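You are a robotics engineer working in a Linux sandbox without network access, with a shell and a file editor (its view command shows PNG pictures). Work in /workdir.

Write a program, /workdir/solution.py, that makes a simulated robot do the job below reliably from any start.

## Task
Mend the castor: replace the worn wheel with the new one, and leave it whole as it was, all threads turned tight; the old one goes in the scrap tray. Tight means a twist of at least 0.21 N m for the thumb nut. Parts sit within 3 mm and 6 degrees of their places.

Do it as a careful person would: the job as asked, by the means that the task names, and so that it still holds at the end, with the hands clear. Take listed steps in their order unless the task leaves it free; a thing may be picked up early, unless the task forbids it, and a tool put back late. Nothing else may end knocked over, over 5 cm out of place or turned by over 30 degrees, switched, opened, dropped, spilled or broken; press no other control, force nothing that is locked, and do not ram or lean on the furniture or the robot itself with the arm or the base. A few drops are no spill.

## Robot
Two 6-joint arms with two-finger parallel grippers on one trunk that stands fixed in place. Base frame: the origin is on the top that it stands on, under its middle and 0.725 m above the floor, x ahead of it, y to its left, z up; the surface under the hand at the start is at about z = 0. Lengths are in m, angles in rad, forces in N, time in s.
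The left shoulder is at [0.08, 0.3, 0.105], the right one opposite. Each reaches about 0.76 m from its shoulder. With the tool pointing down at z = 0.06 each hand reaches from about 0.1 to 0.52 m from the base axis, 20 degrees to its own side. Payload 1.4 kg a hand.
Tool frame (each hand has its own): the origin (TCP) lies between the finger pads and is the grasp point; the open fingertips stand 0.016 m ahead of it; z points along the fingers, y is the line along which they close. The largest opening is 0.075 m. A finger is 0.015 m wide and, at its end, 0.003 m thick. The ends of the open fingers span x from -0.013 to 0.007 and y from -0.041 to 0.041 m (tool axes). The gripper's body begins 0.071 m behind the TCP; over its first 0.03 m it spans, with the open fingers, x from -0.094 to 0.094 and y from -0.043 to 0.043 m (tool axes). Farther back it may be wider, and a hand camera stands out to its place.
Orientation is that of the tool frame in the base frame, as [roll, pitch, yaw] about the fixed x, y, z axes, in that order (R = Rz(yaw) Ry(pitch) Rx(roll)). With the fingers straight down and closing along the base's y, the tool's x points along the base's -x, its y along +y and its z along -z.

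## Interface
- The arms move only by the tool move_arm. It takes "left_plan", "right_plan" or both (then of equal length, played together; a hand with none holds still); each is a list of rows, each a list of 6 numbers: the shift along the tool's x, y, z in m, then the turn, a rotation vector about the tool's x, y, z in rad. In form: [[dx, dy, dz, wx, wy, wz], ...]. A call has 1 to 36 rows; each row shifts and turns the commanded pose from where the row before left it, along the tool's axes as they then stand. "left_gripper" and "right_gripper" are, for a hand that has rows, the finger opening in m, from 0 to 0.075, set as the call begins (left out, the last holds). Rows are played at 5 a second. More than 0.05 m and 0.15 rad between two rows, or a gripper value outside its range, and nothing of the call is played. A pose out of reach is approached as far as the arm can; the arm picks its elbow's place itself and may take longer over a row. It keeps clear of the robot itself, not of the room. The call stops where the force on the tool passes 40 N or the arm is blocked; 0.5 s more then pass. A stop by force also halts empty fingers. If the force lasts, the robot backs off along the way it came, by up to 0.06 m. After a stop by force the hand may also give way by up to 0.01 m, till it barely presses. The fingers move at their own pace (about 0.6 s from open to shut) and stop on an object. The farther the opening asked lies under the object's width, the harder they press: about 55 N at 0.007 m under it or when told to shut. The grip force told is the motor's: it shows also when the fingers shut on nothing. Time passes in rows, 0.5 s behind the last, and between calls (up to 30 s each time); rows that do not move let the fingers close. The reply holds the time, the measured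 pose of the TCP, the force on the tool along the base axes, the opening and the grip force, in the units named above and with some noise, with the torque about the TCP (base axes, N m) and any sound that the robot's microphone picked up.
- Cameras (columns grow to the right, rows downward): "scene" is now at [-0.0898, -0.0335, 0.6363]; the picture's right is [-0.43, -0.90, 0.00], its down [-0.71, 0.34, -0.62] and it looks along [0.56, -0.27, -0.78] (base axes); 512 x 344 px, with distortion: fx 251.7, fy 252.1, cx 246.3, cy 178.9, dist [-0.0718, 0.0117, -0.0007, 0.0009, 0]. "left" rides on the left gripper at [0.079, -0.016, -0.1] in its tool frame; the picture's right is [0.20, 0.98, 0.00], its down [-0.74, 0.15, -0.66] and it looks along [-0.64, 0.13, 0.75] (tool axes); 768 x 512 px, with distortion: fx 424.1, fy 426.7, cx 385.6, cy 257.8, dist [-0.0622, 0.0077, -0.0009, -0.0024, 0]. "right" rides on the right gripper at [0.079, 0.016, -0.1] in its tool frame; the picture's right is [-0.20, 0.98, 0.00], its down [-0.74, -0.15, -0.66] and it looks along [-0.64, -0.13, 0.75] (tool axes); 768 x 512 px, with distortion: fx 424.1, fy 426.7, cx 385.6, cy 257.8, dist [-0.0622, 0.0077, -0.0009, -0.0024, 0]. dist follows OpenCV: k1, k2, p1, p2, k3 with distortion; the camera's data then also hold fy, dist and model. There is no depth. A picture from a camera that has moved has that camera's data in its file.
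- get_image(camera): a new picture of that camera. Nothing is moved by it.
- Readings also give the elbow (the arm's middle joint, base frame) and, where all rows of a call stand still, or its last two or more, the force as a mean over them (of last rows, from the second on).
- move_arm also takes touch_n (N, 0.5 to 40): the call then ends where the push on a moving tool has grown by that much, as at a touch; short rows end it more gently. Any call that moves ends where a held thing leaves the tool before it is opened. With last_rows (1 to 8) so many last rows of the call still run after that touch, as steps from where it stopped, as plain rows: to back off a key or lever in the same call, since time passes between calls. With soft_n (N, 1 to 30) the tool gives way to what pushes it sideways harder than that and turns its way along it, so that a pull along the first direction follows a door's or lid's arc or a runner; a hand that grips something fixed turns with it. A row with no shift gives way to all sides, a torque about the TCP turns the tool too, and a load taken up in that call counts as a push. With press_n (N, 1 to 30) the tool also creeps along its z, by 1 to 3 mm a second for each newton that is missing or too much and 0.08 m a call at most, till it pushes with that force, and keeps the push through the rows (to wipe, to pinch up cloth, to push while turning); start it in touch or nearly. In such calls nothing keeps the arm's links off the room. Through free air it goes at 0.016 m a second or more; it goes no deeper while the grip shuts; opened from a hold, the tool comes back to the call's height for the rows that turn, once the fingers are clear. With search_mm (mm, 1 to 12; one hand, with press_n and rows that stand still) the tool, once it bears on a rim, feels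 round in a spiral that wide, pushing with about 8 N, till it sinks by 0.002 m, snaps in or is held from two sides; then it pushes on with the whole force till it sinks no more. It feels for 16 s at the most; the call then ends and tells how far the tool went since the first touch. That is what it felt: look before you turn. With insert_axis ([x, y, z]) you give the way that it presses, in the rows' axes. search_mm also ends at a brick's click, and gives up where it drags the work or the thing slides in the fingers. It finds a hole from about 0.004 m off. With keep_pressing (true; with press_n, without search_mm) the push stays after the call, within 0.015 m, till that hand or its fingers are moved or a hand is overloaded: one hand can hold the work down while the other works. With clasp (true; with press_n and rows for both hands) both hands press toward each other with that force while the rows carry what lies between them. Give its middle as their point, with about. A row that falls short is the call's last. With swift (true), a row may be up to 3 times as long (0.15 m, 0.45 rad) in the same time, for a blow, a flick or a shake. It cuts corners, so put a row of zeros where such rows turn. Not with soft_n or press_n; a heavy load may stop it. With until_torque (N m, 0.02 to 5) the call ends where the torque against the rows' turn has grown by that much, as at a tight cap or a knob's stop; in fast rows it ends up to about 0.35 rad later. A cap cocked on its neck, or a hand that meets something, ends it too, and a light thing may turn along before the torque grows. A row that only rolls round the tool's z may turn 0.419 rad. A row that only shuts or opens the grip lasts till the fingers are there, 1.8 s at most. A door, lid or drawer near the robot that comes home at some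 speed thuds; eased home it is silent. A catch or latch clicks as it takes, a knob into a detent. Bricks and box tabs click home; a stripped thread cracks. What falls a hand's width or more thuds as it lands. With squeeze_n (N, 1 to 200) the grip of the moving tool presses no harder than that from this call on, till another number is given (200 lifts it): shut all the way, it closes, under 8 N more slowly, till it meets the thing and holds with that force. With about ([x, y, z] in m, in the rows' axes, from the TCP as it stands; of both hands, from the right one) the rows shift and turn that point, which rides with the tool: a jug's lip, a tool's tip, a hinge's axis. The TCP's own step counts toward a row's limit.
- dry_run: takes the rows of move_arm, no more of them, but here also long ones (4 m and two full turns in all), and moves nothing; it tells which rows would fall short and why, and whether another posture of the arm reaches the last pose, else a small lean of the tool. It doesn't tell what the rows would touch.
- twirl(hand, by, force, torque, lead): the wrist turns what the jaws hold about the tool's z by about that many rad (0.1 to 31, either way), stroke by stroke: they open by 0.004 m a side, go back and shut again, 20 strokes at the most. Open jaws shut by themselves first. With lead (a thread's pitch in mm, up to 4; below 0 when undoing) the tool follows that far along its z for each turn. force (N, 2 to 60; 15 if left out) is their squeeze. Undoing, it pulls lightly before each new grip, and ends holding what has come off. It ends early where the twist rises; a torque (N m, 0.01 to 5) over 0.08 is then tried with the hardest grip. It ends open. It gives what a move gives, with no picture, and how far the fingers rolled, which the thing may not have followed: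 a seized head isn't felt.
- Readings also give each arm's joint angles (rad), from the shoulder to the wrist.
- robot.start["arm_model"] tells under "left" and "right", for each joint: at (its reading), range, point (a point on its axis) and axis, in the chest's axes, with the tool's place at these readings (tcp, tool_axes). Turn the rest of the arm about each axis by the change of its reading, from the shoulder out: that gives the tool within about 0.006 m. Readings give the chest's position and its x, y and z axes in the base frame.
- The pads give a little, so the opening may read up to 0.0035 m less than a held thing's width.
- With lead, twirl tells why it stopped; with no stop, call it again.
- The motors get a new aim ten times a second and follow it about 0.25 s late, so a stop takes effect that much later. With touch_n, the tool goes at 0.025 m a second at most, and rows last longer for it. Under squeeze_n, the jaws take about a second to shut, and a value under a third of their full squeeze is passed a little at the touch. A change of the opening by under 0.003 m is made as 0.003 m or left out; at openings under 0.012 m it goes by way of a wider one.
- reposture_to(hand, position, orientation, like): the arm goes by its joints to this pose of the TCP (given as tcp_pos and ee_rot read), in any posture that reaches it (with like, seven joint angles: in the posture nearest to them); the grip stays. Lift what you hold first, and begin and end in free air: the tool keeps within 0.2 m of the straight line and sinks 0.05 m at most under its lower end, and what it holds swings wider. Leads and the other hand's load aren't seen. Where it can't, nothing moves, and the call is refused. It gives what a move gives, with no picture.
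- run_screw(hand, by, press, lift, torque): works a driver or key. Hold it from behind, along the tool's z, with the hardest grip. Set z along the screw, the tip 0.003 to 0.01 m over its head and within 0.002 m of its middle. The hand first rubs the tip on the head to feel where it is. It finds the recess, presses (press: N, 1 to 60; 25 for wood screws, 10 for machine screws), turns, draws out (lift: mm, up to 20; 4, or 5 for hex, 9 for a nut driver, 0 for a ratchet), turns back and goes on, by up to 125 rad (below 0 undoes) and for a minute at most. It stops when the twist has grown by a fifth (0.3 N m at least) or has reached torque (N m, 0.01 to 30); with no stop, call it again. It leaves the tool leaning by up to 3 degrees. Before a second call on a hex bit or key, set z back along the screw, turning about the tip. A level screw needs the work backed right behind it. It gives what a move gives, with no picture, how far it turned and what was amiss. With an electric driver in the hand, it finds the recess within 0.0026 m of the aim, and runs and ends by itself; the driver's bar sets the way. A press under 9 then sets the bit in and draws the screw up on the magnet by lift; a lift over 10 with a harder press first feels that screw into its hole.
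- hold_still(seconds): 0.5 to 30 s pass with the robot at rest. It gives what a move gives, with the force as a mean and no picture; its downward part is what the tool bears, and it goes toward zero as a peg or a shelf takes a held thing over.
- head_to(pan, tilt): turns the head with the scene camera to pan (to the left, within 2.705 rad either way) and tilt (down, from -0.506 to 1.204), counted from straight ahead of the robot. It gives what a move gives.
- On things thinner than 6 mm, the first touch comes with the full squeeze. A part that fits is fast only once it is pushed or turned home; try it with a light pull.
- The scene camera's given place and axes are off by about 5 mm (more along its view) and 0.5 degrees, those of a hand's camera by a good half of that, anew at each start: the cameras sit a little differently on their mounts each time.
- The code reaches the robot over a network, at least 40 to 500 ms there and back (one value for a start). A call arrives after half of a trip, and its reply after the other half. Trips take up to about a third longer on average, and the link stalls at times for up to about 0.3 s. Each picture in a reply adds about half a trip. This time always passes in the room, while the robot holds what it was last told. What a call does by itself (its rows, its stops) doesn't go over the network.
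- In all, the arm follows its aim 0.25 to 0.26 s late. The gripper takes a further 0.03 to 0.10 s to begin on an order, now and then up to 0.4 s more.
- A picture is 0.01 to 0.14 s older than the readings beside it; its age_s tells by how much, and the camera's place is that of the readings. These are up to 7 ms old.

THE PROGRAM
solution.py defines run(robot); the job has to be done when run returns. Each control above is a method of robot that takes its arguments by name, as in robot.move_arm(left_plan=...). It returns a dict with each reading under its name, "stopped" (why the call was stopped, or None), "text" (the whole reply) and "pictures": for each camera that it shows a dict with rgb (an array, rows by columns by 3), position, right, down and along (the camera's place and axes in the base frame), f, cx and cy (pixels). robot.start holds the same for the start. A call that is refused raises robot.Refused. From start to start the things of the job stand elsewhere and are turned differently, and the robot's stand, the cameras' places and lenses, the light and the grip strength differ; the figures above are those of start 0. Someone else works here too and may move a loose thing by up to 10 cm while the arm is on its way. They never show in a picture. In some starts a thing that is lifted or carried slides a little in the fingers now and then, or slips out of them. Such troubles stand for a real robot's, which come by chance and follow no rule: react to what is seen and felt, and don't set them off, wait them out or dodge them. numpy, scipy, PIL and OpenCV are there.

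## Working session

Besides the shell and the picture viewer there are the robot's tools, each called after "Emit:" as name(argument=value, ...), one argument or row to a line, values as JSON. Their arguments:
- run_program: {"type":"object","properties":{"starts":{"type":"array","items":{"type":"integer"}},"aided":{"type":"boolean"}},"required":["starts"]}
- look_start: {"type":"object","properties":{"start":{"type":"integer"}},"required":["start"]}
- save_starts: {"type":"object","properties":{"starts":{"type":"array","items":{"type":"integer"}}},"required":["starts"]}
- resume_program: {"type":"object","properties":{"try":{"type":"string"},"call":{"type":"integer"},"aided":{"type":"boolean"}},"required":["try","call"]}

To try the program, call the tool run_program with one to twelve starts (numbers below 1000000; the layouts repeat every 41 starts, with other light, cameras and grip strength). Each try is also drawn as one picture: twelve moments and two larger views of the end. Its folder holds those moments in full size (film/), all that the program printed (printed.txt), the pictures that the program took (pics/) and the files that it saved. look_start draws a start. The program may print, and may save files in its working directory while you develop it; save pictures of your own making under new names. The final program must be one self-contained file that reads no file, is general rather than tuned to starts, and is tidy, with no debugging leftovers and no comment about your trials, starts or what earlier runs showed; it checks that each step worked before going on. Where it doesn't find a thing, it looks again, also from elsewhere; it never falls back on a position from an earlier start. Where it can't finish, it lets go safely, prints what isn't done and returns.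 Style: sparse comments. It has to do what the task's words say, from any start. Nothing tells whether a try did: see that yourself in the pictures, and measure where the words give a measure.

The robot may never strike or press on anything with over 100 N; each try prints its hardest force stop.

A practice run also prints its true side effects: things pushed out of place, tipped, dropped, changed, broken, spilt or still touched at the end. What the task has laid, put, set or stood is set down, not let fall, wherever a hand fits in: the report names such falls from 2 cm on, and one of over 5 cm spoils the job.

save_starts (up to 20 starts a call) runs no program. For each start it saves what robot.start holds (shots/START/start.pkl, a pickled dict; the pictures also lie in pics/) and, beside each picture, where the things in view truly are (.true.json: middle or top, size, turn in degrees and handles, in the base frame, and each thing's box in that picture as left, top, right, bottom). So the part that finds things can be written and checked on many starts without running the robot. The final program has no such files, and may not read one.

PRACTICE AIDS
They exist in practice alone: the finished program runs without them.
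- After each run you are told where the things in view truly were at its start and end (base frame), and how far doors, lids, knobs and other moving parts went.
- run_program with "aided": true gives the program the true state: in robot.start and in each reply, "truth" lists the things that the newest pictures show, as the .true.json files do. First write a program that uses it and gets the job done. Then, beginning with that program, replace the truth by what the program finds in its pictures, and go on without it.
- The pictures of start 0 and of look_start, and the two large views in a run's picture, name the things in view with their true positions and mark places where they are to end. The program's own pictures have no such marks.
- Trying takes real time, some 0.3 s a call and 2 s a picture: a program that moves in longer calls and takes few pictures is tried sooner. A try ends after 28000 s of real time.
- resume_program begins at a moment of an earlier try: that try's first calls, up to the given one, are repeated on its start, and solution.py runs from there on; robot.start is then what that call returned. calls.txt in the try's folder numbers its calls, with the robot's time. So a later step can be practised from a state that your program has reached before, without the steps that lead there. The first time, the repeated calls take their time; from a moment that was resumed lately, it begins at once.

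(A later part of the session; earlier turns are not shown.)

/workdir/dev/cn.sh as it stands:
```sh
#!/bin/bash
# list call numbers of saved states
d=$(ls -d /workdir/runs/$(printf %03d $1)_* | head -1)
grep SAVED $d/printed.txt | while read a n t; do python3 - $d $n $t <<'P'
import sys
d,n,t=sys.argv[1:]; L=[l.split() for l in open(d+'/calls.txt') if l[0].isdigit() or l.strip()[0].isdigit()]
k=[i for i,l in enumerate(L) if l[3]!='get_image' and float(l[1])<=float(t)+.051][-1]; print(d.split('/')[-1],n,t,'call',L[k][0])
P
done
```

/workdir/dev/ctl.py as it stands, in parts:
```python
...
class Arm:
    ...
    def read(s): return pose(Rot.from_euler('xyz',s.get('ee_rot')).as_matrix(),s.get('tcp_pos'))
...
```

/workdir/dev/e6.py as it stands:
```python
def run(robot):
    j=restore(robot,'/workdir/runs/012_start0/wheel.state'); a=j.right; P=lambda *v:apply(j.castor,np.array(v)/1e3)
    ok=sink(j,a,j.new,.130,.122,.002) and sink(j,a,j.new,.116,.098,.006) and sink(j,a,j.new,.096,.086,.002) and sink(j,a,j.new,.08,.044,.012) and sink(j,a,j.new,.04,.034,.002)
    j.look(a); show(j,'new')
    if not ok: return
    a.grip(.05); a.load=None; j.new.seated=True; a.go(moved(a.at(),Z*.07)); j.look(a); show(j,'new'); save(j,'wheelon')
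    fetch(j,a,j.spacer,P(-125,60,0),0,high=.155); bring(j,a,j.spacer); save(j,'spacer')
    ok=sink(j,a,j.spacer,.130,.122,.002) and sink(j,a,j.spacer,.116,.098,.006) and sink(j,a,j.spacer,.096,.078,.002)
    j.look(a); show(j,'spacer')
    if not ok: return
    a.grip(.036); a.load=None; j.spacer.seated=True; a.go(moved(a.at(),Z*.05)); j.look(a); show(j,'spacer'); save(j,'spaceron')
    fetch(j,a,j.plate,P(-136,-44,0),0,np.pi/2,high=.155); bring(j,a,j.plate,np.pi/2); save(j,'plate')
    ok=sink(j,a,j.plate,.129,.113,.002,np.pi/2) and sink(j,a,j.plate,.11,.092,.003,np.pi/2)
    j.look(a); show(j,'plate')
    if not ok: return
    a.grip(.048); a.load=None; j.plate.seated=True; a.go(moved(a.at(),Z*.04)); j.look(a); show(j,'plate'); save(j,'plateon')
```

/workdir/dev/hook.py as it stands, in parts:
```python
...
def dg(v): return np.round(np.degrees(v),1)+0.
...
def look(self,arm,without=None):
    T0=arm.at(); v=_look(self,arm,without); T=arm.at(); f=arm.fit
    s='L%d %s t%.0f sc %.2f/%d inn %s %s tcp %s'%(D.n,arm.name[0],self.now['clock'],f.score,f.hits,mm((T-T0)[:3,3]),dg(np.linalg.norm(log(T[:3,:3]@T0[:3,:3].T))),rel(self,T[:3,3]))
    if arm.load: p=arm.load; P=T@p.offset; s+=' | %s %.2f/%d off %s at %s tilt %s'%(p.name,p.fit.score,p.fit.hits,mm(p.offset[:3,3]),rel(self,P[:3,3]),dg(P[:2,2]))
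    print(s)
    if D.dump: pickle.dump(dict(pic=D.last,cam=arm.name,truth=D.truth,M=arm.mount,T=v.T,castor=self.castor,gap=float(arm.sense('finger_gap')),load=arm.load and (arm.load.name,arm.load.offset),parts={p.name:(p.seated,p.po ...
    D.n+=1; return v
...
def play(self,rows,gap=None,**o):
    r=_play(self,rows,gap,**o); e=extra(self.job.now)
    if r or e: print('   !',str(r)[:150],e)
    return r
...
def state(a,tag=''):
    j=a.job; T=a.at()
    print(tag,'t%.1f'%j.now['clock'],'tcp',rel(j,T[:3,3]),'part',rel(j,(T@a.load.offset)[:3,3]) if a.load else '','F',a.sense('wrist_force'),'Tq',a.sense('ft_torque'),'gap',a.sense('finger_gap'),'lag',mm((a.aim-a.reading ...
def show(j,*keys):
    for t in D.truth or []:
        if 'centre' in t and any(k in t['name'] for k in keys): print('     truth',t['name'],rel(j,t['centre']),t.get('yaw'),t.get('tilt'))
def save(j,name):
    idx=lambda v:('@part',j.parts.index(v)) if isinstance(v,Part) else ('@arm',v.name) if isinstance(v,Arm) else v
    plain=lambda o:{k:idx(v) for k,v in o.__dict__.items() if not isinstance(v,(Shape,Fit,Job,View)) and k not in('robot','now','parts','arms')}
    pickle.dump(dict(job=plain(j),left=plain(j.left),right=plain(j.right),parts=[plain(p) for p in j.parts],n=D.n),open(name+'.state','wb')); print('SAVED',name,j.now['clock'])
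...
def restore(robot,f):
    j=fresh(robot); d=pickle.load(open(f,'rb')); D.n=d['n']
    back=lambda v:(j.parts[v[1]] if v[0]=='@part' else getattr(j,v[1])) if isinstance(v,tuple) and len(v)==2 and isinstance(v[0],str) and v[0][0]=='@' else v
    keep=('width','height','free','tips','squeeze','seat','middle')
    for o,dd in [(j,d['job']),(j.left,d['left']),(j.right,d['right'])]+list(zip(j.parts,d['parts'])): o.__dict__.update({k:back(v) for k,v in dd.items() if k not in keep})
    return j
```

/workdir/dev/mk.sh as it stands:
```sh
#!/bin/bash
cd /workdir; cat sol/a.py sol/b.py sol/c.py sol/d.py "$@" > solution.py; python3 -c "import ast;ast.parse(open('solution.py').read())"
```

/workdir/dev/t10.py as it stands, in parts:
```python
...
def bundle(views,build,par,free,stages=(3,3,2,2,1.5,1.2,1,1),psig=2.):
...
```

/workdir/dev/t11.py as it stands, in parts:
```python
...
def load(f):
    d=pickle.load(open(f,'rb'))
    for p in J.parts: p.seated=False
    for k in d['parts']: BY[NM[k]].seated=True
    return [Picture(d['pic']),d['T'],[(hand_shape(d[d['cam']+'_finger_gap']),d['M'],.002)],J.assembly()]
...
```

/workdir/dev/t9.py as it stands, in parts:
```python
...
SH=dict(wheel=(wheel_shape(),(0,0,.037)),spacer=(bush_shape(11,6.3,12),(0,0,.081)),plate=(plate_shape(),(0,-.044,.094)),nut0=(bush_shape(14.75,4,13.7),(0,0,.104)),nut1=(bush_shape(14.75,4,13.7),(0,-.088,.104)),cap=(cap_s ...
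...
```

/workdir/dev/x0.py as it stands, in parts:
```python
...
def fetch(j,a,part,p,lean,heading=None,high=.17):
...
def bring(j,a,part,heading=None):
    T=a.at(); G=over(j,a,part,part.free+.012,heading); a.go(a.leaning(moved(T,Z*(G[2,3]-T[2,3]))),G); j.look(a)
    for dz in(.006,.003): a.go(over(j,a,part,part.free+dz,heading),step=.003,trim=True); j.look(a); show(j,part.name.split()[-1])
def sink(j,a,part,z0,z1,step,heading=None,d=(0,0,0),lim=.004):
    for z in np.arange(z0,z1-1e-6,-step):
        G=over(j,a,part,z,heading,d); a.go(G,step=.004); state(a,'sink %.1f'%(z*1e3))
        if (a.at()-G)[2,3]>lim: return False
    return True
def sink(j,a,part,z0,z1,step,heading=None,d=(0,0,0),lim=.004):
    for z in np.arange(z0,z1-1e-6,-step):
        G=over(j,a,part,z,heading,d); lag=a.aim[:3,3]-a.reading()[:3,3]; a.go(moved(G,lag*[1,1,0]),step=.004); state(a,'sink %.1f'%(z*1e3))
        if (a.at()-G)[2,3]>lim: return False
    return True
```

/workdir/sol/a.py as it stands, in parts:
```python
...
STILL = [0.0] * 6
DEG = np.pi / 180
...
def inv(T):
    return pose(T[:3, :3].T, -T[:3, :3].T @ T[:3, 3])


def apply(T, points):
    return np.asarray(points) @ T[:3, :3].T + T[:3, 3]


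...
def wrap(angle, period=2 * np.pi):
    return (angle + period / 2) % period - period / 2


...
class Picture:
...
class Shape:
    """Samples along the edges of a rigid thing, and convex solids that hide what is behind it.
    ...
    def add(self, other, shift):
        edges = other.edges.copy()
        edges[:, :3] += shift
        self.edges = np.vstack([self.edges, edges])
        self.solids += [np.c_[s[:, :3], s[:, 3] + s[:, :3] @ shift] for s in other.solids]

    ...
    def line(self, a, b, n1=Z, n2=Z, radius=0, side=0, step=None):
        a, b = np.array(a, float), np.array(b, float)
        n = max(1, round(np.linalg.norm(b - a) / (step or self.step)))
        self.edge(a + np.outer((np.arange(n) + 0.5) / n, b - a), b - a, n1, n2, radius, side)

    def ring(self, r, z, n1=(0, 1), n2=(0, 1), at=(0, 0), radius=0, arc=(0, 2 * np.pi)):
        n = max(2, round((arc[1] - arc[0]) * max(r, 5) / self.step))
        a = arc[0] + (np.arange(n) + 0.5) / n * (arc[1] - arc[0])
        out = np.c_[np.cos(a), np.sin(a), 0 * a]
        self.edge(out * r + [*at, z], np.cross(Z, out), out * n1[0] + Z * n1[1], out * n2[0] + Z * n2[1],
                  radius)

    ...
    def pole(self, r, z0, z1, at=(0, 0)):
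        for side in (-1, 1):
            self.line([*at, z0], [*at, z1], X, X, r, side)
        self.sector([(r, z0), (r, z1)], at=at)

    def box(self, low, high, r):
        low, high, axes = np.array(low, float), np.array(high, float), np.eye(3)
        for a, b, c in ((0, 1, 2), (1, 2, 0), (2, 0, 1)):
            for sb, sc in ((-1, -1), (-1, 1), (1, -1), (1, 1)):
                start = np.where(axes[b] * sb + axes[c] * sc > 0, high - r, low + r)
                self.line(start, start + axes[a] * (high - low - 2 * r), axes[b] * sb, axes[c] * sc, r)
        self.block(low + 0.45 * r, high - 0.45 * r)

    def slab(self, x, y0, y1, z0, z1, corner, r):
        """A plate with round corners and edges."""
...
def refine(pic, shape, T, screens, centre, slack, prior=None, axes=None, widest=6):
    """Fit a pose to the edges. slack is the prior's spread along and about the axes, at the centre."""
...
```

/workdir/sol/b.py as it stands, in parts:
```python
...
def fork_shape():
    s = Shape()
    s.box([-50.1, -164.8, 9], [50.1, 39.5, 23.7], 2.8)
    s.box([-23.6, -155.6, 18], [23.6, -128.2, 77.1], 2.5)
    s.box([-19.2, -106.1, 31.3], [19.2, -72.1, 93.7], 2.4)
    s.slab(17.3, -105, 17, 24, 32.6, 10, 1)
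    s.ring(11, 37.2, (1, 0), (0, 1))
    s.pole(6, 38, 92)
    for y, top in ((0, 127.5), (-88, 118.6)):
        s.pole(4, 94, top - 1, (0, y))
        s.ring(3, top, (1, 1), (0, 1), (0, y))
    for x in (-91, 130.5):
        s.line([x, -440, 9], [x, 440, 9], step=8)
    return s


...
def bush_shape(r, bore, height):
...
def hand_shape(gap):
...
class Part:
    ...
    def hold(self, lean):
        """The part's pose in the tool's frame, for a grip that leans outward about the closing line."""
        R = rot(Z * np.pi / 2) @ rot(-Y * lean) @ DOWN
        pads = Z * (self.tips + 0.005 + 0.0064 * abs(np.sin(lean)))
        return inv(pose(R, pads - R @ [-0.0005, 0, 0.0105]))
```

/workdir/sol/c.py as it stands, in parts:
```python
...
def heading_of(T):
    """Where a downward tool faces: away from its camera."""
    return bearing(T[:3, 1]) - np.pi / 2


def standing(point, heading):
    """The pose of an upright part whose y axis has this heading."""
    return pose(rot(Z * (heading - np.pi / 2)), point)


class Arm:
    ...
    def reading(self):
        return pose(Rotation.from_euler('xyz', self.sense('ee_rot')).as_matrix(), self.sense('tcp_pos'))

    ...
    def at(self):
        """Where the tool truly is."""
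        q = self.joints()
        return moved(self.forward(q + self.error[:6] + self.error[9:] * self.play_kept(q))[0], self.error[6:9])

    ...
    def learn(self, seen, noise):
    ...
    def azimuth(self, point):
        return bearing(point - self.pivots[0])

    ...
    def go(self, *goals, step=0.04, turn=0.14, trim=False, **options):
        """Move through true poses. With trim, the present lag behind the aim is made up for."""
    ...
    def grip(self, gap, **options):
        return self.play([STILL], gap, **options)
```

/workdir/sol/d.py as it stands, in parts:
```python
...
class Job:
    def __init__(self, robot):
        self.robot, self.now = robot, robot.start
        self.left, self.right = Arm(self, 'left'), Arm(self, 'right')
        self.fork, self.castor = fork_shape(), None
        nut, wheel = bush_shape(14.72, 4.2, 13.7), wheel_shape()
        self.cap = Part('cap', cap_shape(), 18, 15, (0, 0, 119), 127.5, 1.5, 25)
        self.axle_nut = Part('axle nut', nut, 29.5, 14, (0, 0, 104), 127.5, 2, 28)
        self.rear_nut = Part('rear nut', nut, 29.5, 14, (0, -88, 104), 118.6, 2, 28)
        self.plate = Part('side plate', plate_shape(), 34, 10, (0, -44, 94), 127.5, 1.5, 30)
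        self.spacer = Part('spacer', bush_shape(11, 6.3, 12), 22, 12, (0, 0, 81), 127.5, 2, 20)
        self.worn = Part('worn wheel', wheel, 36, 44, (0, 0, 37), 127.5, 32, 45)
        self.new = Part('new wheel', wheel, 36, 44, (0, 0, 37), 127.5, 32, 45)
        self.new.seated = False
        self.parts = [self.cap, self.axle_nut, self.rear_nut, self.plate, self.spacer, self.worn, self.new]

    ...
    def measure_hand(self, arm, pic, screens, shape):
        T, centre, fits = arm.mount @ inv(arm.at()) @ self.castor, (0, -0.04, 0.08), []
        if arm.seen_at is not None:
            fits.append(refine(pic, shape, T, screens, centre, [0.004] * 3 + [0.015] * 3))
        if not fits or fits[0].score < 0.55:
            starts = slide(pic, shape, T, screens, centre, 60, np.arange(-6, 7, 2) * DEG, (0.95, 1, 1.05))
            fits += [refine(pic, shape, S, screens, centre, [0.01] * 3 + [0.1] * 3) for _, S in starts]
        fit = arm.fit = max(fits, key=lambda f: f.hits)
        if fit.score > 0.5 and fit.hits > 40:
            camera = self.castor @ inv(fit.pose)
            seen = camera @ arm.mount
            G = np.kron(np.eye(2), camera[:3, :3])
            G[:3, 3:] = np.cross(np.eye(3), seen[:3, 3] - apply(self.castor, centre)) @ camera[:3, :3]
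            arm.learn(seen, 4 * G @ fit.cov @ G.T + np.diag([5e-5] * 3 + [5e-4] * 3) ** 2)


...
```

View /workdir/pics/m.png

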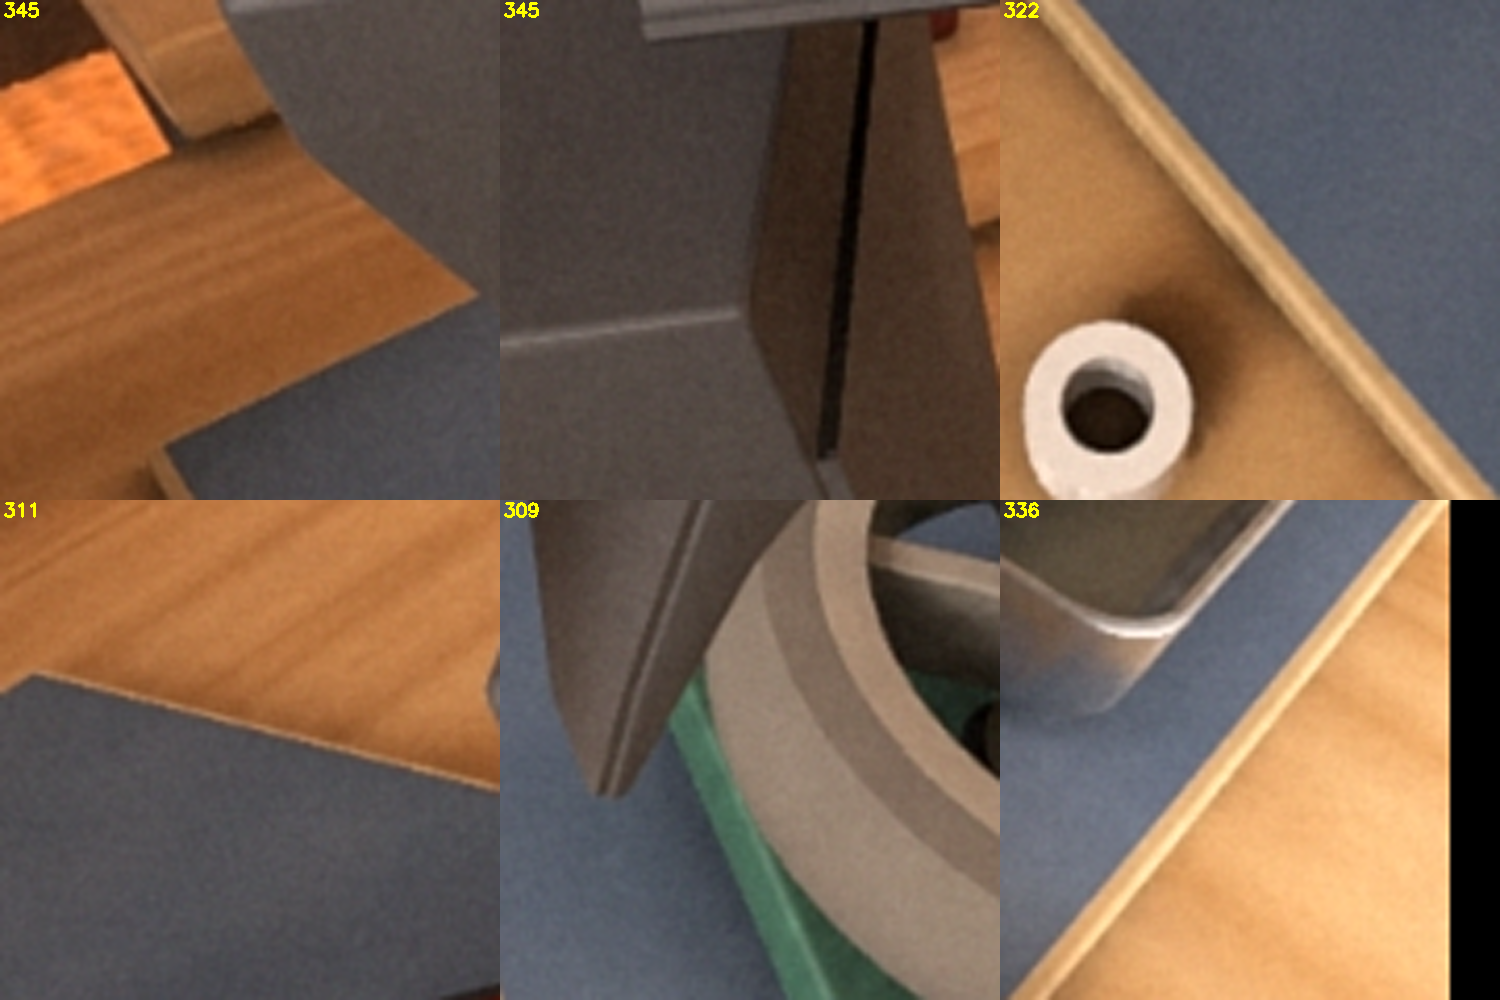

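```bash
cd /workdir; cat > dev/t12.py <<'E'
import sys
exec(open('/workdir/dev/t10.py').read().split("if __name__")[0])
PW=float(sys.argv[1])
def nearest_edges(pic, uv, normal, spread):
    if not hasattr(pic,'lin'): pic.lin=cv2.GaussianBlur(((pic.rgb.astype(np.float32)+12)/267)**PW,(0,0),.8)
    reach = np.ceil(2 * spread + 0.5)
    steps = np.arange(-reach - 1.5, reach + 1.51, 0.5)
    across = uv[:, None] + steps[:, None] * normal[:, None]
    along = (normal[:, ::-1] * [1, -1])[:, None]
    S=lambda u:cv2.remap(pic.lin,u[...,0].astype('f'),u[...,1].astype('f'),cv2.INTER_LINEAR,borderMode=cv2.BORDER_REPLICATE)
    profile = np.mean([S(across + k * along) for k in (-2.4, -1.2, 0, 1.2, 2.4)], axis=0)
    slope = np.linalg.norm(profile[:, 2:] - profile[:, :-2], axis=2)
    comp=16*np.sqrt(267*profile**(1/PW)); con=np.linalg.norm(comp[:,2:]-comp[:,:-2],axis=2)[:,1:-1]
    a, b, c = slope[:, :-2], slope[:, 1:-1], slope[:, 2:]
    offset = steps[2:-2] + np.clip(0.25 * (a - c) / np.minimum(a - 2 * b + c, -1e-9), -0.5, 0.5)
    strength = np.where((b >= a) & (b > c), con * con / (con * con + 16), 0)
    merit = strength * np.sqrt(con) * np.exp(-0.5 * (offset / (1.3 * spread)) ** 2)
    best = np.arange(len(uv)), merit.argmax(1)
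    return uv + normal * offset[best][:, None], strength[best]
def build(p,key):
    s=Shape(); s.box([-p['bx'],p['by0'],9],[p['bx'],p['by1'],p['bz']],p['br']); s.box([-p['gx'],p['gy0'],18],[p['gx'],p['gy1'],p['gz']],2.5)
    s.box([-p['kx'],p['ky0'],p['kz0']],[p['kx'],p['ky1'],p['kz']],p['kr']); s.slab(17.3,-105,17,24,32.6,10,1); s.ring(11,37.2,(1,0),(0,1)); s.pole(p['sh'],38,92)
    for y,top in((0,p['t0']),(-88,p['t1'])): s.pole(p['st'],94,117 if y else 126,(0,y)); s.ring(p['tr'],top,(1,1),(0,1),(0,y))
    for x in(p['d0'],p['d1']): s.line([x,-440,9],[x,440,9],step=8)
    for y in(-p['dy'],p['dy']): s.line([-88,y,9],[128,y,9],step=8)
    for k in key:
        s.add(bush_shape(p['sr'],p['si'],p['sz']) if k=='spacer' else bush_shape(p['nr'],p['ni'],p['nz']) if 'nut' in k else SH[k][0],np.array(SH[k][1]))
    return s
par=dict(bx=50,by0=-164.8,by1=39.8,bz=23.7,br=2.7,gx=23.6,gy0=-155.6,gy1=-128.2,gz=77.1,kx=19.3,ky0=-106.1,ky1=-72,kz0=31,kz=94,kr=2.4,sh=6,st=4,t0=127.5,t1=118.6,tr=3,d0=-91,d1=130.7,dy=456,nr=14.75,ni=4,nz=14,sr=11,si=6.3,sz=12)
V=[]
for f in sorted(glob.glob('runs/006_start0/p*.pkl'))[::4]+['runs/008_start0/p%d.pkl'%k for k in(203,204,205,206,207,210,213,214,215)]+['runs/011_start0/p%d.pkl'%k for k in(300,302,309,310,311,313,314,322,323,324,325,326,328,336,337,338,340,341,342)]:
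    d=pickle.load(open(f,'rb')); V.append([Picture(d['pic']),d['T'],[(hand_shape(d[d['cam']+'_finger_gap']),d['M'],.002)],frozenset(d['parts'])])
par=bundle(V,build,par,list(par),stages=(3,2,1.5,1,1,1))
print(PW,'mean score',np.mean([refine(v[0],build(par,v[3]),v[1],v[2],(0,0,.05),[.01]*6,widest=1.2).score for v in V]))
E
(python3 dev/t12.py 0.5 & python3 dev/t12.py 1; wait); (python3 dev/t12.py 1.6 & python3 dev/t12.py 2.3; wait)
```

```text
Traceback (most recent call last):
  File "/workdir/dev/t12.py", line 2, in <module>
    exec(open('/workdir/dev/t10.py').read().split("if __name__")[0])
    ~~~~^^^^^^^^^^^^^^^^^^^^^^^^^^^^^^^^^^^^^^^^^^^^^^^^^^^^^^^^^^^^
  File "<string>", line 1
    exec(open('/workdir/dev/t9.py').read().split("
                                                 ^
SyntaxError: unterminated string literal (detected at line 1)
Traceback (most recent call last):
  File "/workdir/dev/t12.py", line 2, in <module>
    exec(open('/workdir/dev/t10.py').read().split("if __name__")[0])
    ~~~~^^^^^^^^^^^^^^^^^^^^^^^^^^^^^^^^^^^^^^^^^^^^^^^^^^^^^^^^^^^^
  File "<string>", line 1
    exec(open('/workdir/dev/t9.py').read().split("
                                                 ^
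SyntaxError: unterminated string literal (detected at line 1)
Traceback (most recent call last):
  File "/workdir/dev/t12.py", line 2, in <module>
    exec(open('/workdir/dev/t10.py').read().split("if __name__")[0])
    ~~~~^^^^^^^^^^^^^^^^^^^^^^^^^^^^^^^^^^^^^^^^^^^^^^^^^^^^^^^^^^^^
  File "<string>", line 1
    exec(open('/workdir/dev/t9.py').read().split("
                                                 ^
SyntaxError: unterminated string literal (detected at line 1)
Traceback (most recent call last):
  File "/workdir/dev/t12.py", line 2, in <module>
    exec(open('/workdir/dev/t10.py').read().split("if __name__")[0])
    ~~~~^^^^^^^^^^^^^^^^^^^^^^^^^^^^^^^^^^^^^^^^^^^^^^^^^^^^^^^^^^^^
  File "<string>", line 1
    exec(open('/workdir/dev/t9.py').read().split("
                                                 ^
SyntaxError: unterminated string literal (detected at line 1)
```

```bash
cd /workdir; sed -i '2s/.*/exec(open("\/workdir\/dev\/t10.py").read().split("\\nif __name__")[0])/' dev/t12.py; (python3 dev/t12.py 0.5 & python3 dev/t12.py 1; wait); (python3 dev/t12.py 1.6 & python3 dev/t12.py 2.3; wait)
```

```text
bx=50.13(0.05), by0=-165.04(0.12), by1=39.32(0.09), bz=23.49(0.13), br=2.65(0.22), gx=23.79(0.06), gy0=-155.86(0.08), gy1=-128.35(0.07), gz=76.92(0.11), kx=19.22(0.07), ky0=-106.10(0.06), ky1=-72.13(0.05), kz0=31.28(0.15), kz=93.64(0.11), kr=2.25(0.24), sh=5.99(0.05), st=4.00(0.02), t0=127.62(0.06), t1=118.76(0.06), tr=2.94(0.02), d0=-91.15(0.04), d1=130.47(0.05), dy=455.59(0.80), nr=14.68(0.02), ni=4.30(0.04), nz=13.73(0.05), sr=10.99(0.03), si=6.35(0.05), sz=12.14(0.08)
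1.0 mean score 0.7471290922180093
bx=50.14(0.05), by0=-165.01(0.12), by1=39.35(0.09), bz=23.49(0.13), br=2.66(0.22), gx=23.77(0.06), gy0=-155.83(0.08), gy1=-128.35(0.07), gz=76.93(0.11), kx=19.25(0.07), ky0=-106.09(0.06), ky1=-72.13(0.05), kz0=31.33(0.15), kz=93.58(0.11), kr=2.25(0.24), sh=5.98(0.05), st=4.01(0.02), t0=127.61(0.06), t1=118.74(0.06), tr=2.95(0.02), d0=-91.12(0.04), d1=130.45(0.05), dy=455.59(0.80), nr=14.69(0.02), ni=4.28(0.04), nz=13.72(0.05), sr=11.01(0.03), si=6.34(0.05), sz=12.15(0.08)
0.5 mean score 0.747153517492621
bx=50.12(0.05), by0=-165.06(0.12), by1=39.28(0.09), bz=23.51(0.13), br=2.68(0.22), gx=23.80(0.06), gy0=-155.89(0.08), gy1=-128.34(0.07), gz=76.95(0.11), kx=19.20(0.07), ky0=-106.11(0.06), ky1=-72.13(0.05), kz0=31.26(0.15), kz=93.70(0.11), kr=2.27(0.24), sh=6.00(0.05), st=3.99(0.02), t0=127.65(0.06), t1=118.77(0.06), tr=2.93(0.02), d0=-91.19(0.04), d1=130.51(0.05), dy=455.43(0.76), nr=14.66(0.02), ni=4.31(0.03), nz=13.75(0.05), sr=10.96(0.03), si=6.36(0.05), sz=12.14(0.08)
1.6 mean score 0.7442235309309764
bx=50.10(0.05), by0=-165.08(0.12), by1=39.23(0.09), bz=23.54(0.13), br=2.72(0.22), gx=23.84(0.06), gy0=-155.94(0.08), gy1=-128.34(0.07), gz=76.94(0.11), kx=19.18(0.07), ky0=-106.13(0.06), ky1=-72.14(0.05), kz0=31.25(0.15), kz=93.75(0.11), kr=2.27(0.24), sh=6.00(0.05), st=3.98(0.02), t0=127.67(0.06), t1=118.79(0.06), tr=2.92(0.02), d0=-91.24(0.04), d1=130.56(0.06), dy=455.49(0.83), nr=14.64(0.02), ni=4.33(0.03), nz=13.77(0.05), sr=10.94(0.03), si=6.37(0.05), sz=12.13(0.08)
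2.3 mean score 0.7376070115049284
```

```bash
cd /workdir; sed -i "s/s.line(\[x,-440,9\],\[x,440,9\],step=8)/s.line([x,-440,p['z0' if x<0 else 'z1']],[x,440,p['z0' if x<0 else 'z1']],step=8)/; s/par=dict(bx=50,/par=dict(z0=9,z1=9,zb=9,bx=50,/; s/s.box(\[-p\['bx'\],p\['by0'\],9\]/s.box([-p['bx'],p['by0'],p['zb']]/" dev/t12.py; python3 dev/t12.py 0.5; tail -3 runs/013_start0/calls.txt
```

```text
z0=8.70(0.16), z1=8.45(0.22), zb=7.93(0.17), bx=50.23(0.05), by0=-165.15(0.14), by1=39.48(0.10), bz=24.41(0.14), br=4.24(0.30), gx=23.79(0.06), gy0=-155.88(0.08), gy1=-128.38(0.07), gz=76.88(0.11), kx=19.32(0.07), ky0=-106.11(0.06), ky1=-72.15(0.05), kz0=31.41(0.15), kz=93.55(0.11), kr=2.30(0.24), sh=5.98(0.05), st=4.01(0.02), t0=127.62(0.06), t1=118.76(0.06), tr=2.95(0.02), d0=-91.16(0.04), d1=130.87(0.18), dy=456.09(0.80), nr=14.69(0.02), ni=4.28(0.04), nz=13.73(0.05), sr=11.01(0.03), si=6.34(0.05), sz=12.16(0.08)
0.5 mean score 0.7488707868107878
354 541.8 s move_arm
355 542.6 s move_arm
356 542.7 s get_image
```

```bash
cd /workdir; python3 - <<'E'
s=open('sol/b.py').read()
s=s.replace("s.box([-50.1, -164.8, 9], [50.1, 39.5, 23.7], 2.8)","s.box([-50.2, -165.1, 8.2], [50.2, 39.5, 24.1], 3.7)").replace("s.box([-23.6, -155.6, 18], [23.6, -128.2, 77.1], 2.5)","s.box([-23.8, -155.9, 18], [23.8, -128.4, 76.9], 2.5)").replace("s.box([-19.2, -106.1, 31.3], [19.2, -72.1, 93.7], 2.4)","s.box([-19.3, -106.1, 31.4], [19.3, -72.1, 93.6], 2.3)")
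s=s.replace("((0, 127.5), (-88, 118.6))","((0, 127.6), (-88, 118.7))")
s=s.replace("""    for x in (-91, 130.5):
        s.line([x, -440, 9], [x, 440, 9], step=8)
""","""    mat = [(-91.1, -456, 8.6), (130.9, -456, 8.6), (130.9, 456, 8.6), (-91.1, 456, 8.6)]
    for k in range(4):
        s.line(mat[k - 1], mat[k], step=8)
""")
open('sol/b.py','w').write(s)
s=open('sol/d.py').read()
s=s.replace("arm.learn(seen, 4 * G @ fit.cov @ G.T + np.diag([5e-5] * 3 + [5e-4] * 3) ** 2)","doubt = 4 + (250 / fit.hits) ** 2\n            arm.learn(seen, doubt * G @ fit.cov @ G.T + np.diag([5e-5] * 3 + [5e-4] * 3) ** 2)")
s=s.replace("bush_shape(14.72, 4.2, 13.7)","bush_shape(14.7, 4.25, 13.75)").replace("bush_shape(11, 6.3, 12)","bush_shape(11, 6.35, 12.1)")
open('sol/d.py','w').write(s)
s=open('dev/e6.py').read().split('\n')
s=[l for l in s if 'sink(j,a,j.new' not in l]
s.insert(2,"    a.aim=a.reading(); ok=True")
open('dev/e6.py','w').write('\n'.join(s))
E
sed -i "s/state(a,'sink %.1f'%(z\*1e3))/print('  sink %.1f'%(z*1e3),rel(j,(a.at()@part.offset)[:3,3]),a.sense('wrist_force'))/" dev/x0.py; dev/mk.sh dev/hook.py dev/x0.py dev/e6.py
```

```text
(no output)
```

Emit:
resume_program(
  try="013_start0",
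  call=355,
  aided=true,
)

```text
start 0: the program ran to its end; ended at 617 s after 79 calls; force stops 0; side effects: none; picture: runs/014_start0/film.png
truly, at the start (base frame, m): new wheel middle [0.308, 0.042, 0.031], turned 170.0 degrees; side plate middle [0.3, -0.159, 0.099], turned -90.0 degrees; thumb nut middle [0.3, -0.203, 0.111], turned -90.0 degrees; thumb nut middle [0.3, -0.115, 0.111], turned -90.0 degrees; yellow axle cap middle [0.3, -0.115, 0.126], turned -90.0 degrees; worn wheel middle [0.3, -0.115, 0.059], turned -90.0 degrees; castor fork in its holder middle [0.3, -0.178, 0.068], turned -90.0 degrees; scrap tray middle [0.31, -0.45, 0.023], turned -90.0 degrees; repair board middle [0.32, -0.115, 0.005], turned -90.0 degrees; castor leaflet middle [0.572, -0.118, 0.133], turned -93.0 degrees; yut throwing stick middle [0.43, 0.582, 0.046], turned -90.0 degrees; yut throwing stick middle [0.43, 0.614, 0.046], turned -90.0 degrees; game tray middle [0.43, 0.63, 0.05], turned -180.0 degrees; new year envelope middle [0.65, 0.65, 0.036], its own corners [[0.597, 0.564, 0.035], [0.687, 0.556, 0.035], [0.703, 0.736, 0.035], [0.613, 0.744, 0.035]], 100% lying open
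truly, at the end (base frame, m): new wheel middle [0.3, -0.115, 0.059], turned 153.0 degrees; side plate middle [0.301, -0.16, 0.099], turned -90.0 degrees; thumb nut middle [0.389, -0.183, 0.016], turned 178.0 degrees; thumb nut middle [0.395, -0.223, 0.016], turned 2.0 degrees; yellow axle cap middle [0.24, -0.325, 0.017], turned -133.0 degrees; worn wheel middle [0.31, -0.451, 0.035], turned -158.0 degrees; castor fork in its holder middle [0.3, -0.178, 0.068], turned -90.0 degrees; repair board middle [0.32, -0.115, 0.005], turned -90.0 degrees; castor leaflet middle [0.572, -0.118, 0.133], turned -93.0 degrees; yut throwing stick middle [0.43, 0.582, 0.046], turned -90.0 degrees; scrap tray middle [0.31, -0.45, 0.023], turned -90.0 degrees; yut throwing stick middle [0.43, 0.614, 0.046], turned -90.0 degrees; game tray middle [0.43, 0.63, 0.05], turned -180.0 degrees; new year envelope middle [0.65, 0.65, 0.036], its own corners [[0.597, 0.564, 0.035], [0.687, 0.556, 0.035], [0.703, 0.736, 0.035], [0.613, 0.744, 0.035]], 100% lying open
76/89 [-135.9  -43.2   -2. ] [-0.1 -1.8] 90.9
L421 r t588 sc 0.54/57 inn [0.2 0.5 0.5] 0.1 tcp [-133.6  -44.5   30.7]
   found side plate 0.77/88 [-135.6  -43.    -1.2] [-0.1 -1.7] 90.7
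L422 r t590 sc 0.55/45 inn [-0.7 -1.  -2. ] 0.4 tcp [-135.7  -44.7   15. ]
   found side plate 0.72/82 [-137.2  -43.6   -3.4] [-0.5 -1. ] 91.0
shut t592.2 tcp [-135.6  -45.    14.9] part [-137.2  -43.6   -3.4] F [0.6 2.9 8.6] Tq [-0.18  0.03  0.03] gap 0.0334 lag [-1.6  2.2 -0.8]
L423 r t592 sc 0.56/47 inn [1.3 0.2 0.2] 0.3 tcp [-134.3  -44.8   15.2] | side plate 0.75/53 off [-1.5 -0.5 18.8] at [-133.8  -43.4   -3.6] tilt [-0.4 -1.5]
L424 r t594 sc 0.56/65 inn [0.1 1.4 0.9] 0.4 tcp [-135.8  -43.3   33.1] | side plate 0.78/66 off [-1.2 -0.6 18.2] at [-135.2  -42.    14.9] tilt [-0.3 -1.4]
     truth side plate [-136.  -44.   21.] -89.0 0
L425 r t597 sc 0.78/201 inn [0.4 0.2 0.1] 0.2 tcp [ -0.4 -42.8 158.3] | side plate 0.74/62 off [-0.7 -0.6 17.8] at [  0.  -42.4 140.5] tilt [ 0.  -0.3]
L426 r t599 sc 0.79/196 inn [-0.2  0.5  0.1] 0.1 tcp [ -0.5 -43.7 150.6] | side plate 0.75/62 off [ 0.1  0.  16.1] at [ -0.6 -44.2 134.5] tilt [0.  1.2]
     truth side plate [ -1. -45. 139.] -90.0 1
L427 r t601 sc 0.78/193 inn [-0.2  0.3  0. ] 0.1 tcp [  0.4 -45.  145.9] | side plate 0.75/60 off [ 0.1 -0.1 16.1] at [  0.5 -45.2 129.7] tilt [-0.5  0.6]
     truth side plate [  0. -46. 135.] -90.0 0
SAVED plate 600.6
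  sink 129.0 [ -0.3 -44.8 128. ] [-1.8 -1.5 -2.4]
  sink 127.0 [  0.2 -43.6 127.2] [2.3 0.7 0.8]
  sink 125.0 [ -0.2 -44.4 124. ] [1.7 2.5 0.2]
  sink 123.0 [  0.9 -44.3 123.3] [1.3 1.3 1.1]
  sink 121.0 [  0.1 -43.9 120.7] [2.9 1.7 1.4]
  sink 119.0 [ -0.2 -43.6 118.7] [1.5 2.3 1.6]
  sink 117.0 [ -0.2 -44.1 115.9] [3.3 2.1 1. ]
  sink 115.0 [  0.  -44.3 114.3] [2.3 2.3 2.5]
  sink 113.0 [  0.1 -44.4 111.5] [3.  2.5 1. ]
  sink 110.0 [  0.  -43.9 109.6] [0.8 1.1 1.2]
  sink 107.0 [ -0.3 -43.9 106.4] [1.5 2.2 1.2]
  sink 104.0 [  0.  -44.5 104.3] [1.2 3.2 1.1]
  sink 101.0 [  0.  -43.8 100.8] [0.8 1.3 0.3]
  sink 98.0 [  0.4 -44.2  98.4] [-0.4  0.8  1.5]
  sink 95.0 [ -0.5 -43.7  94.8] [0.2 0.6 0.7]
  sink 92.0 [  0.  -43.9  93. ] [3.1 3.3 7.4]
L428 r t614 sc 0.75/229 inn [ 0.3 -0.6  0.7] 0.2 tcp [  0.3 -44.4 109.8] | side plate 0.63/53 off [-0.7 -0.1 16.4] at [  0.3 -43.7  93.3] tilt [-0.8 -0.3]
     truth side plate [  1. -45.  99.] -90.0 0
L429 r t617 sc 0.74/394 inn [ 0.  -0.2  0. ] 0.2 tcp [ -1.  -45.4 146.3]
     truth side plate [  1. -45.  99.] -90.0 0
SAVED plateon 617.0
```

```bash
cd /workdir; grep -v '^  sink' runs/014_start0/printed.txt | head -32; grep '^  sink' runs/014_start0/printed.txt | head -20; dev/cn.sh 14;  python3 dev/w.py 14 3 1.4 200,130,560,512 1 416 422 426
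```

```text
L408 r t543 sc 0.70/76 inn [-0.1 -0.4  1.7] 0.2 tcp [-2.8 -2.3 86.3] | new wheel 0.79/293 off [ 7.2 -0.3 48.8] at [-0.3 -0.2 37. ] tilt [ 0.1 -0.2]
     truth new wheel [ 0.  0. 59.] 153.0 1
     truth new year envelope [350. 765.  36.] None None
L409 r t546 sc 0.80/459 inn [-0.3 -1.6  0.6] 0.5 tcp [ -4.4  -2.5 154.1]
     truth new wheel [ 0.  0. 59.] 153.0 0
SAVED wheelon 545.5
L410 r t548 sc 0.80/138 inn [-0.3  0.  -0.6] 0.1 tcp [-125.3   60.5   51.7]
   found spacer 0.82/79 [-125.7   59.8    1. ] [ 0.4 -0.2] 64.8
L411 r t550 sc 0.72/75 inn [ 0.  -0.4  1. ] 0.2 tcp [-126.    57.4   34. ]
   found spacer 0.80/76 [-125.8   59.4    1.8] [ 0.5 -0.2] 64.8
L412 r t552 sc 0.75/53 inn [-0.1 -0.3  0.5] 0.1 tcp [-125.5   59.2   20.9]
   found spacer 0.82/77 [-126.2   59.2    2.8] [ 0.5 -0.1] 64.8
shut t554.4 tcp [-125.1   59.2   20.1] part [-126.2   59.2    2.8] F [ 0.  -0.1 -0.3] Tq [0.   0.02 0.01] gap 0.0209 lag [-0.9  0.1  0.3]
L413 r t554 sc 0.74/52 inn [ 0.3 -0.3  0.1] 0.0 tcp [-124.9   58.9   20.2] | spacer 0.84/52 off [ 0.6  0.1 17. ] at [-125.2   58.4    3.2] tilt [ 0.7 -0.3]
L414 r t556 sc 0.69/78 inn [ 0.5  0.1 -1.4] 0.5 tcp [-125.8   58.5   37.1] | spacer 0.90/55 off [ 0.5  0.1 17.3] at [-125.9   58.    19.7] tilt [0.5 0. ]
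     truth white spacer [-124.   58.   25.] -62.0 0
L415 r t559 sc 0.77/451 inn [ 0.5 -0.3  0. ] 0.3 tcp [ -0.6  -3.3 158.3] | spacer 0.87/53 off [ 0.9  0.  16.8] at [ -1.   -3.9 141.5] tilt [-0.4  0.1]
L416 r t561 sc 0.77/434 inn [ 0.1 -0.1 -0.1] 0.1 tcp [  1.7   0.5 150.1] | spacer 0.87/53 off [ 0.9  0.  16.8] at [  1.1  -0.1 133.3] tilt [0.2 0.4]
     truth white spacer [  1.   0. 139.] -89.0 1
L417 r t563 sc 0.77/430 inn [ 0.  -0.5 -0.5] 0.1 tcp [  1.7   1.  144.7] | spacer 0.84/50 off [ 1.   0.  16.8] at [  1.1   0.3 128. ] tilt [0.5 0.6]
     truth white spacer [  2.   1. 134.] -89.0 1
SAVED spacer 563.0
L418 r t580 sc 0.74/363 inn [ 0.5 -0.1  1. ] 0.2 tcp [ 0.4  0.5 98.2] | spacer 0.76/46 off [ 0.4 -0.1 17.2] at [ 0.5  0.1 81. ] tilt [-1.3 -0.2]
     truth white spacer [ 0.  0. 87.] -89.0 1
L419 r t582 sc 0.77/521 inn [-0.4  0.5 -0.3] 0.1 tcp [  3.1  -0.1 148.9]
     truth white spacer [ 0.  0. 87.] -89.0 0
SAVED spaceron 582.5
L420 r t586 sc 0.66/137 inn [ 1.5 -0.4  0.1] 0.2 tcp [-135.7  -45.2   51.7]
   found side plate 0.76/89 [-135.9  -43.2   -2. ] [-0.1 -1.8] 90.9
L421 r t588 sc 0.54/57 inn [0.2 0.5 0.5] 0.1 tcp [-133.6  -44.5   30.7]
   found side plate 0.77/88 [-135.6  -43.    -1.2] [-0.1 -1.7] 90.7
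L422 r t590 sc 0.55/45 inn [-0.7 -1.  -2. ] 0.4 tcp [-135.7  -44.7   15. ]
  sink 130.0 [  0.6   0.9 129.3] [2.6 2.9 0.8]
  sink 128.0 [ -0.4   0.  127.4] [1.6 1.4 1.5]
  sink 126.0 [ -0.6   0.  125.6] [1.3 1.1 1. ]
  sink 124.0 [ -0.4   0.  123.8] [2.  1.5 1.3]
  sink 122.0 [ -0.2   0.4 121.8] [2.3 1.9 2.1]
  sink 116.0 [  0.4  -0.4 115.1] [1.9 1.7 1.8]
  sink 110.0 [ -0.4  -0.4 109.3] [3.  2.2 0.9]
  sink 104.0 [  0.2   0.1 103.3] [2.4 1.4 1.3]
  sink 98.0 [-0.3 -1.3 97.3] [2.7 2.8 2.7]
  sink 96.0 [-0.2  0.6 96. ] [0.2 0.8 1.5]
  sink 94.0 [ 0.   1.  94.4] [0.5 0.8 1.1]
  sink 92.0 [ 0.1  0.1 93.4] [3.4 1.6 9.2]
  sink 90.0 [ 0.  -1.5 90.8] [0.1 1.  1.9]
  sink 88.0 [-0.3 -0.4 88.9] [-0.2 -1.   0.8]
  sink 86.0 [-0.5 -0.2 87.2] [-0.1 -0.2  2.3]
  sink 84.0 [-0.2 -0.5 85.1] [-0.7 -0.9  2.9]
  sink 82.0 [-0.2 -0.5 83.5] [-0.5 -0.6  1.2]
  sink 80.0 [-0.4 -0.2 80.8] [-2.4 -2.1  1.3]
  sink 78.0 [-0.6  0.  80.4] [-0.4 -0.4  7.6]
  sink 129.0 [ -0.3 -44.8 128. ] [-1.8 -1.5 -2.4]
014_start0 wheelon 545.5 call 358
014_start0 spacer 563.0 call 374
014_start0 spaceron 582.5 call 397
014_start0 plate 600.6 call 413
014_start0 plateon 617.0 call 433
```

View /workdir/pics/m.png

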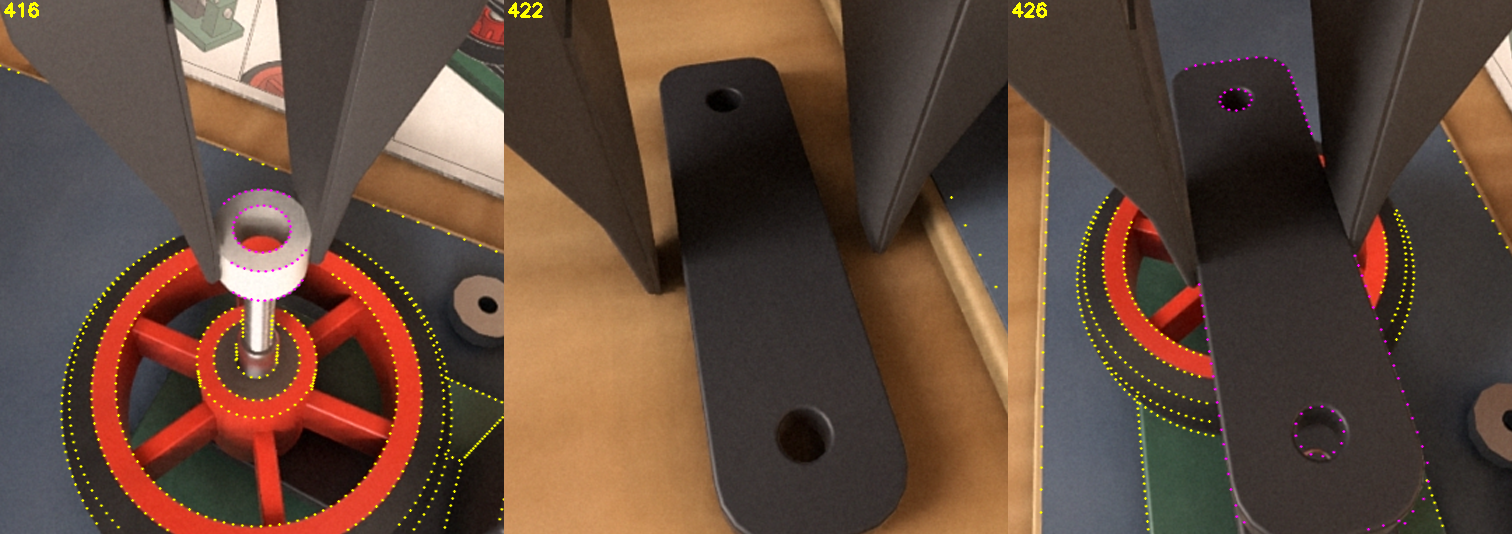

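```bash
cd /workdir; cat >> dev/x0.py <<'E'
def arc(j,a,part,z,y0,y1,dz=0,H=None):
    p=apply(j.castor,part.seat)*[1,1,0]; n=int(np.ceil(abs(y1-y0)/10)); H=part.offset if H is None else H
    return [standing(p+Z*(z+dz*k/n),a.azimuth(p)+(y0+(y1-y0)*k/n)*DEG)@inv(H) for k in range(1,n+1)]
def yaw(a): T=a.at(); return dg(wrap(heading_of(T)-a.azimuth(T[:3,3])))
E
cat > dev/e7.py <<'E'
def run(robot):
    j=restore(robot,'/workdir/runs/014_start0/plateon.state'); a=j.right; P=lambda *v:apply(j.castor,np.array(v)/1e3); n=j.rear_nut
    fetch(j,a,n,P(89,-68,9),0,np.pi/2,high=.15); bring(j,a,n); save(j,'nut')
    sink(j,a,n,.121,.108,.0015,lim=.002); j.look(a); show(j,'nut')
    z=(a.at()@n.offset)[2,3]-.0005; y0=0; H=n.hold(0)
    for k in range(16):
        r=a.go(*arc(j,a,n,z,y0,-98,-.00125*(y0+98)/360),turn=.09,until_torque=.2); state(a,'stroke %d yaw %.1f'%(k,yaw(a)))
        if r: break
        z=(a.at()@n.offset)[2,3]; a.grip(.04); a.go(*arc(j,a,n,z,-98,98)); a.play([STILL]*2,0,squeeze_n=28); y0=98
        if k%3==0: j.look(a); show(j,'nut')
    j.look(a); show(j,'nut'); save(j,'snug')
E
dev/mk.sh dev/hook.py dev/x0.py dev/e7.py
```

```text
(no output)
```

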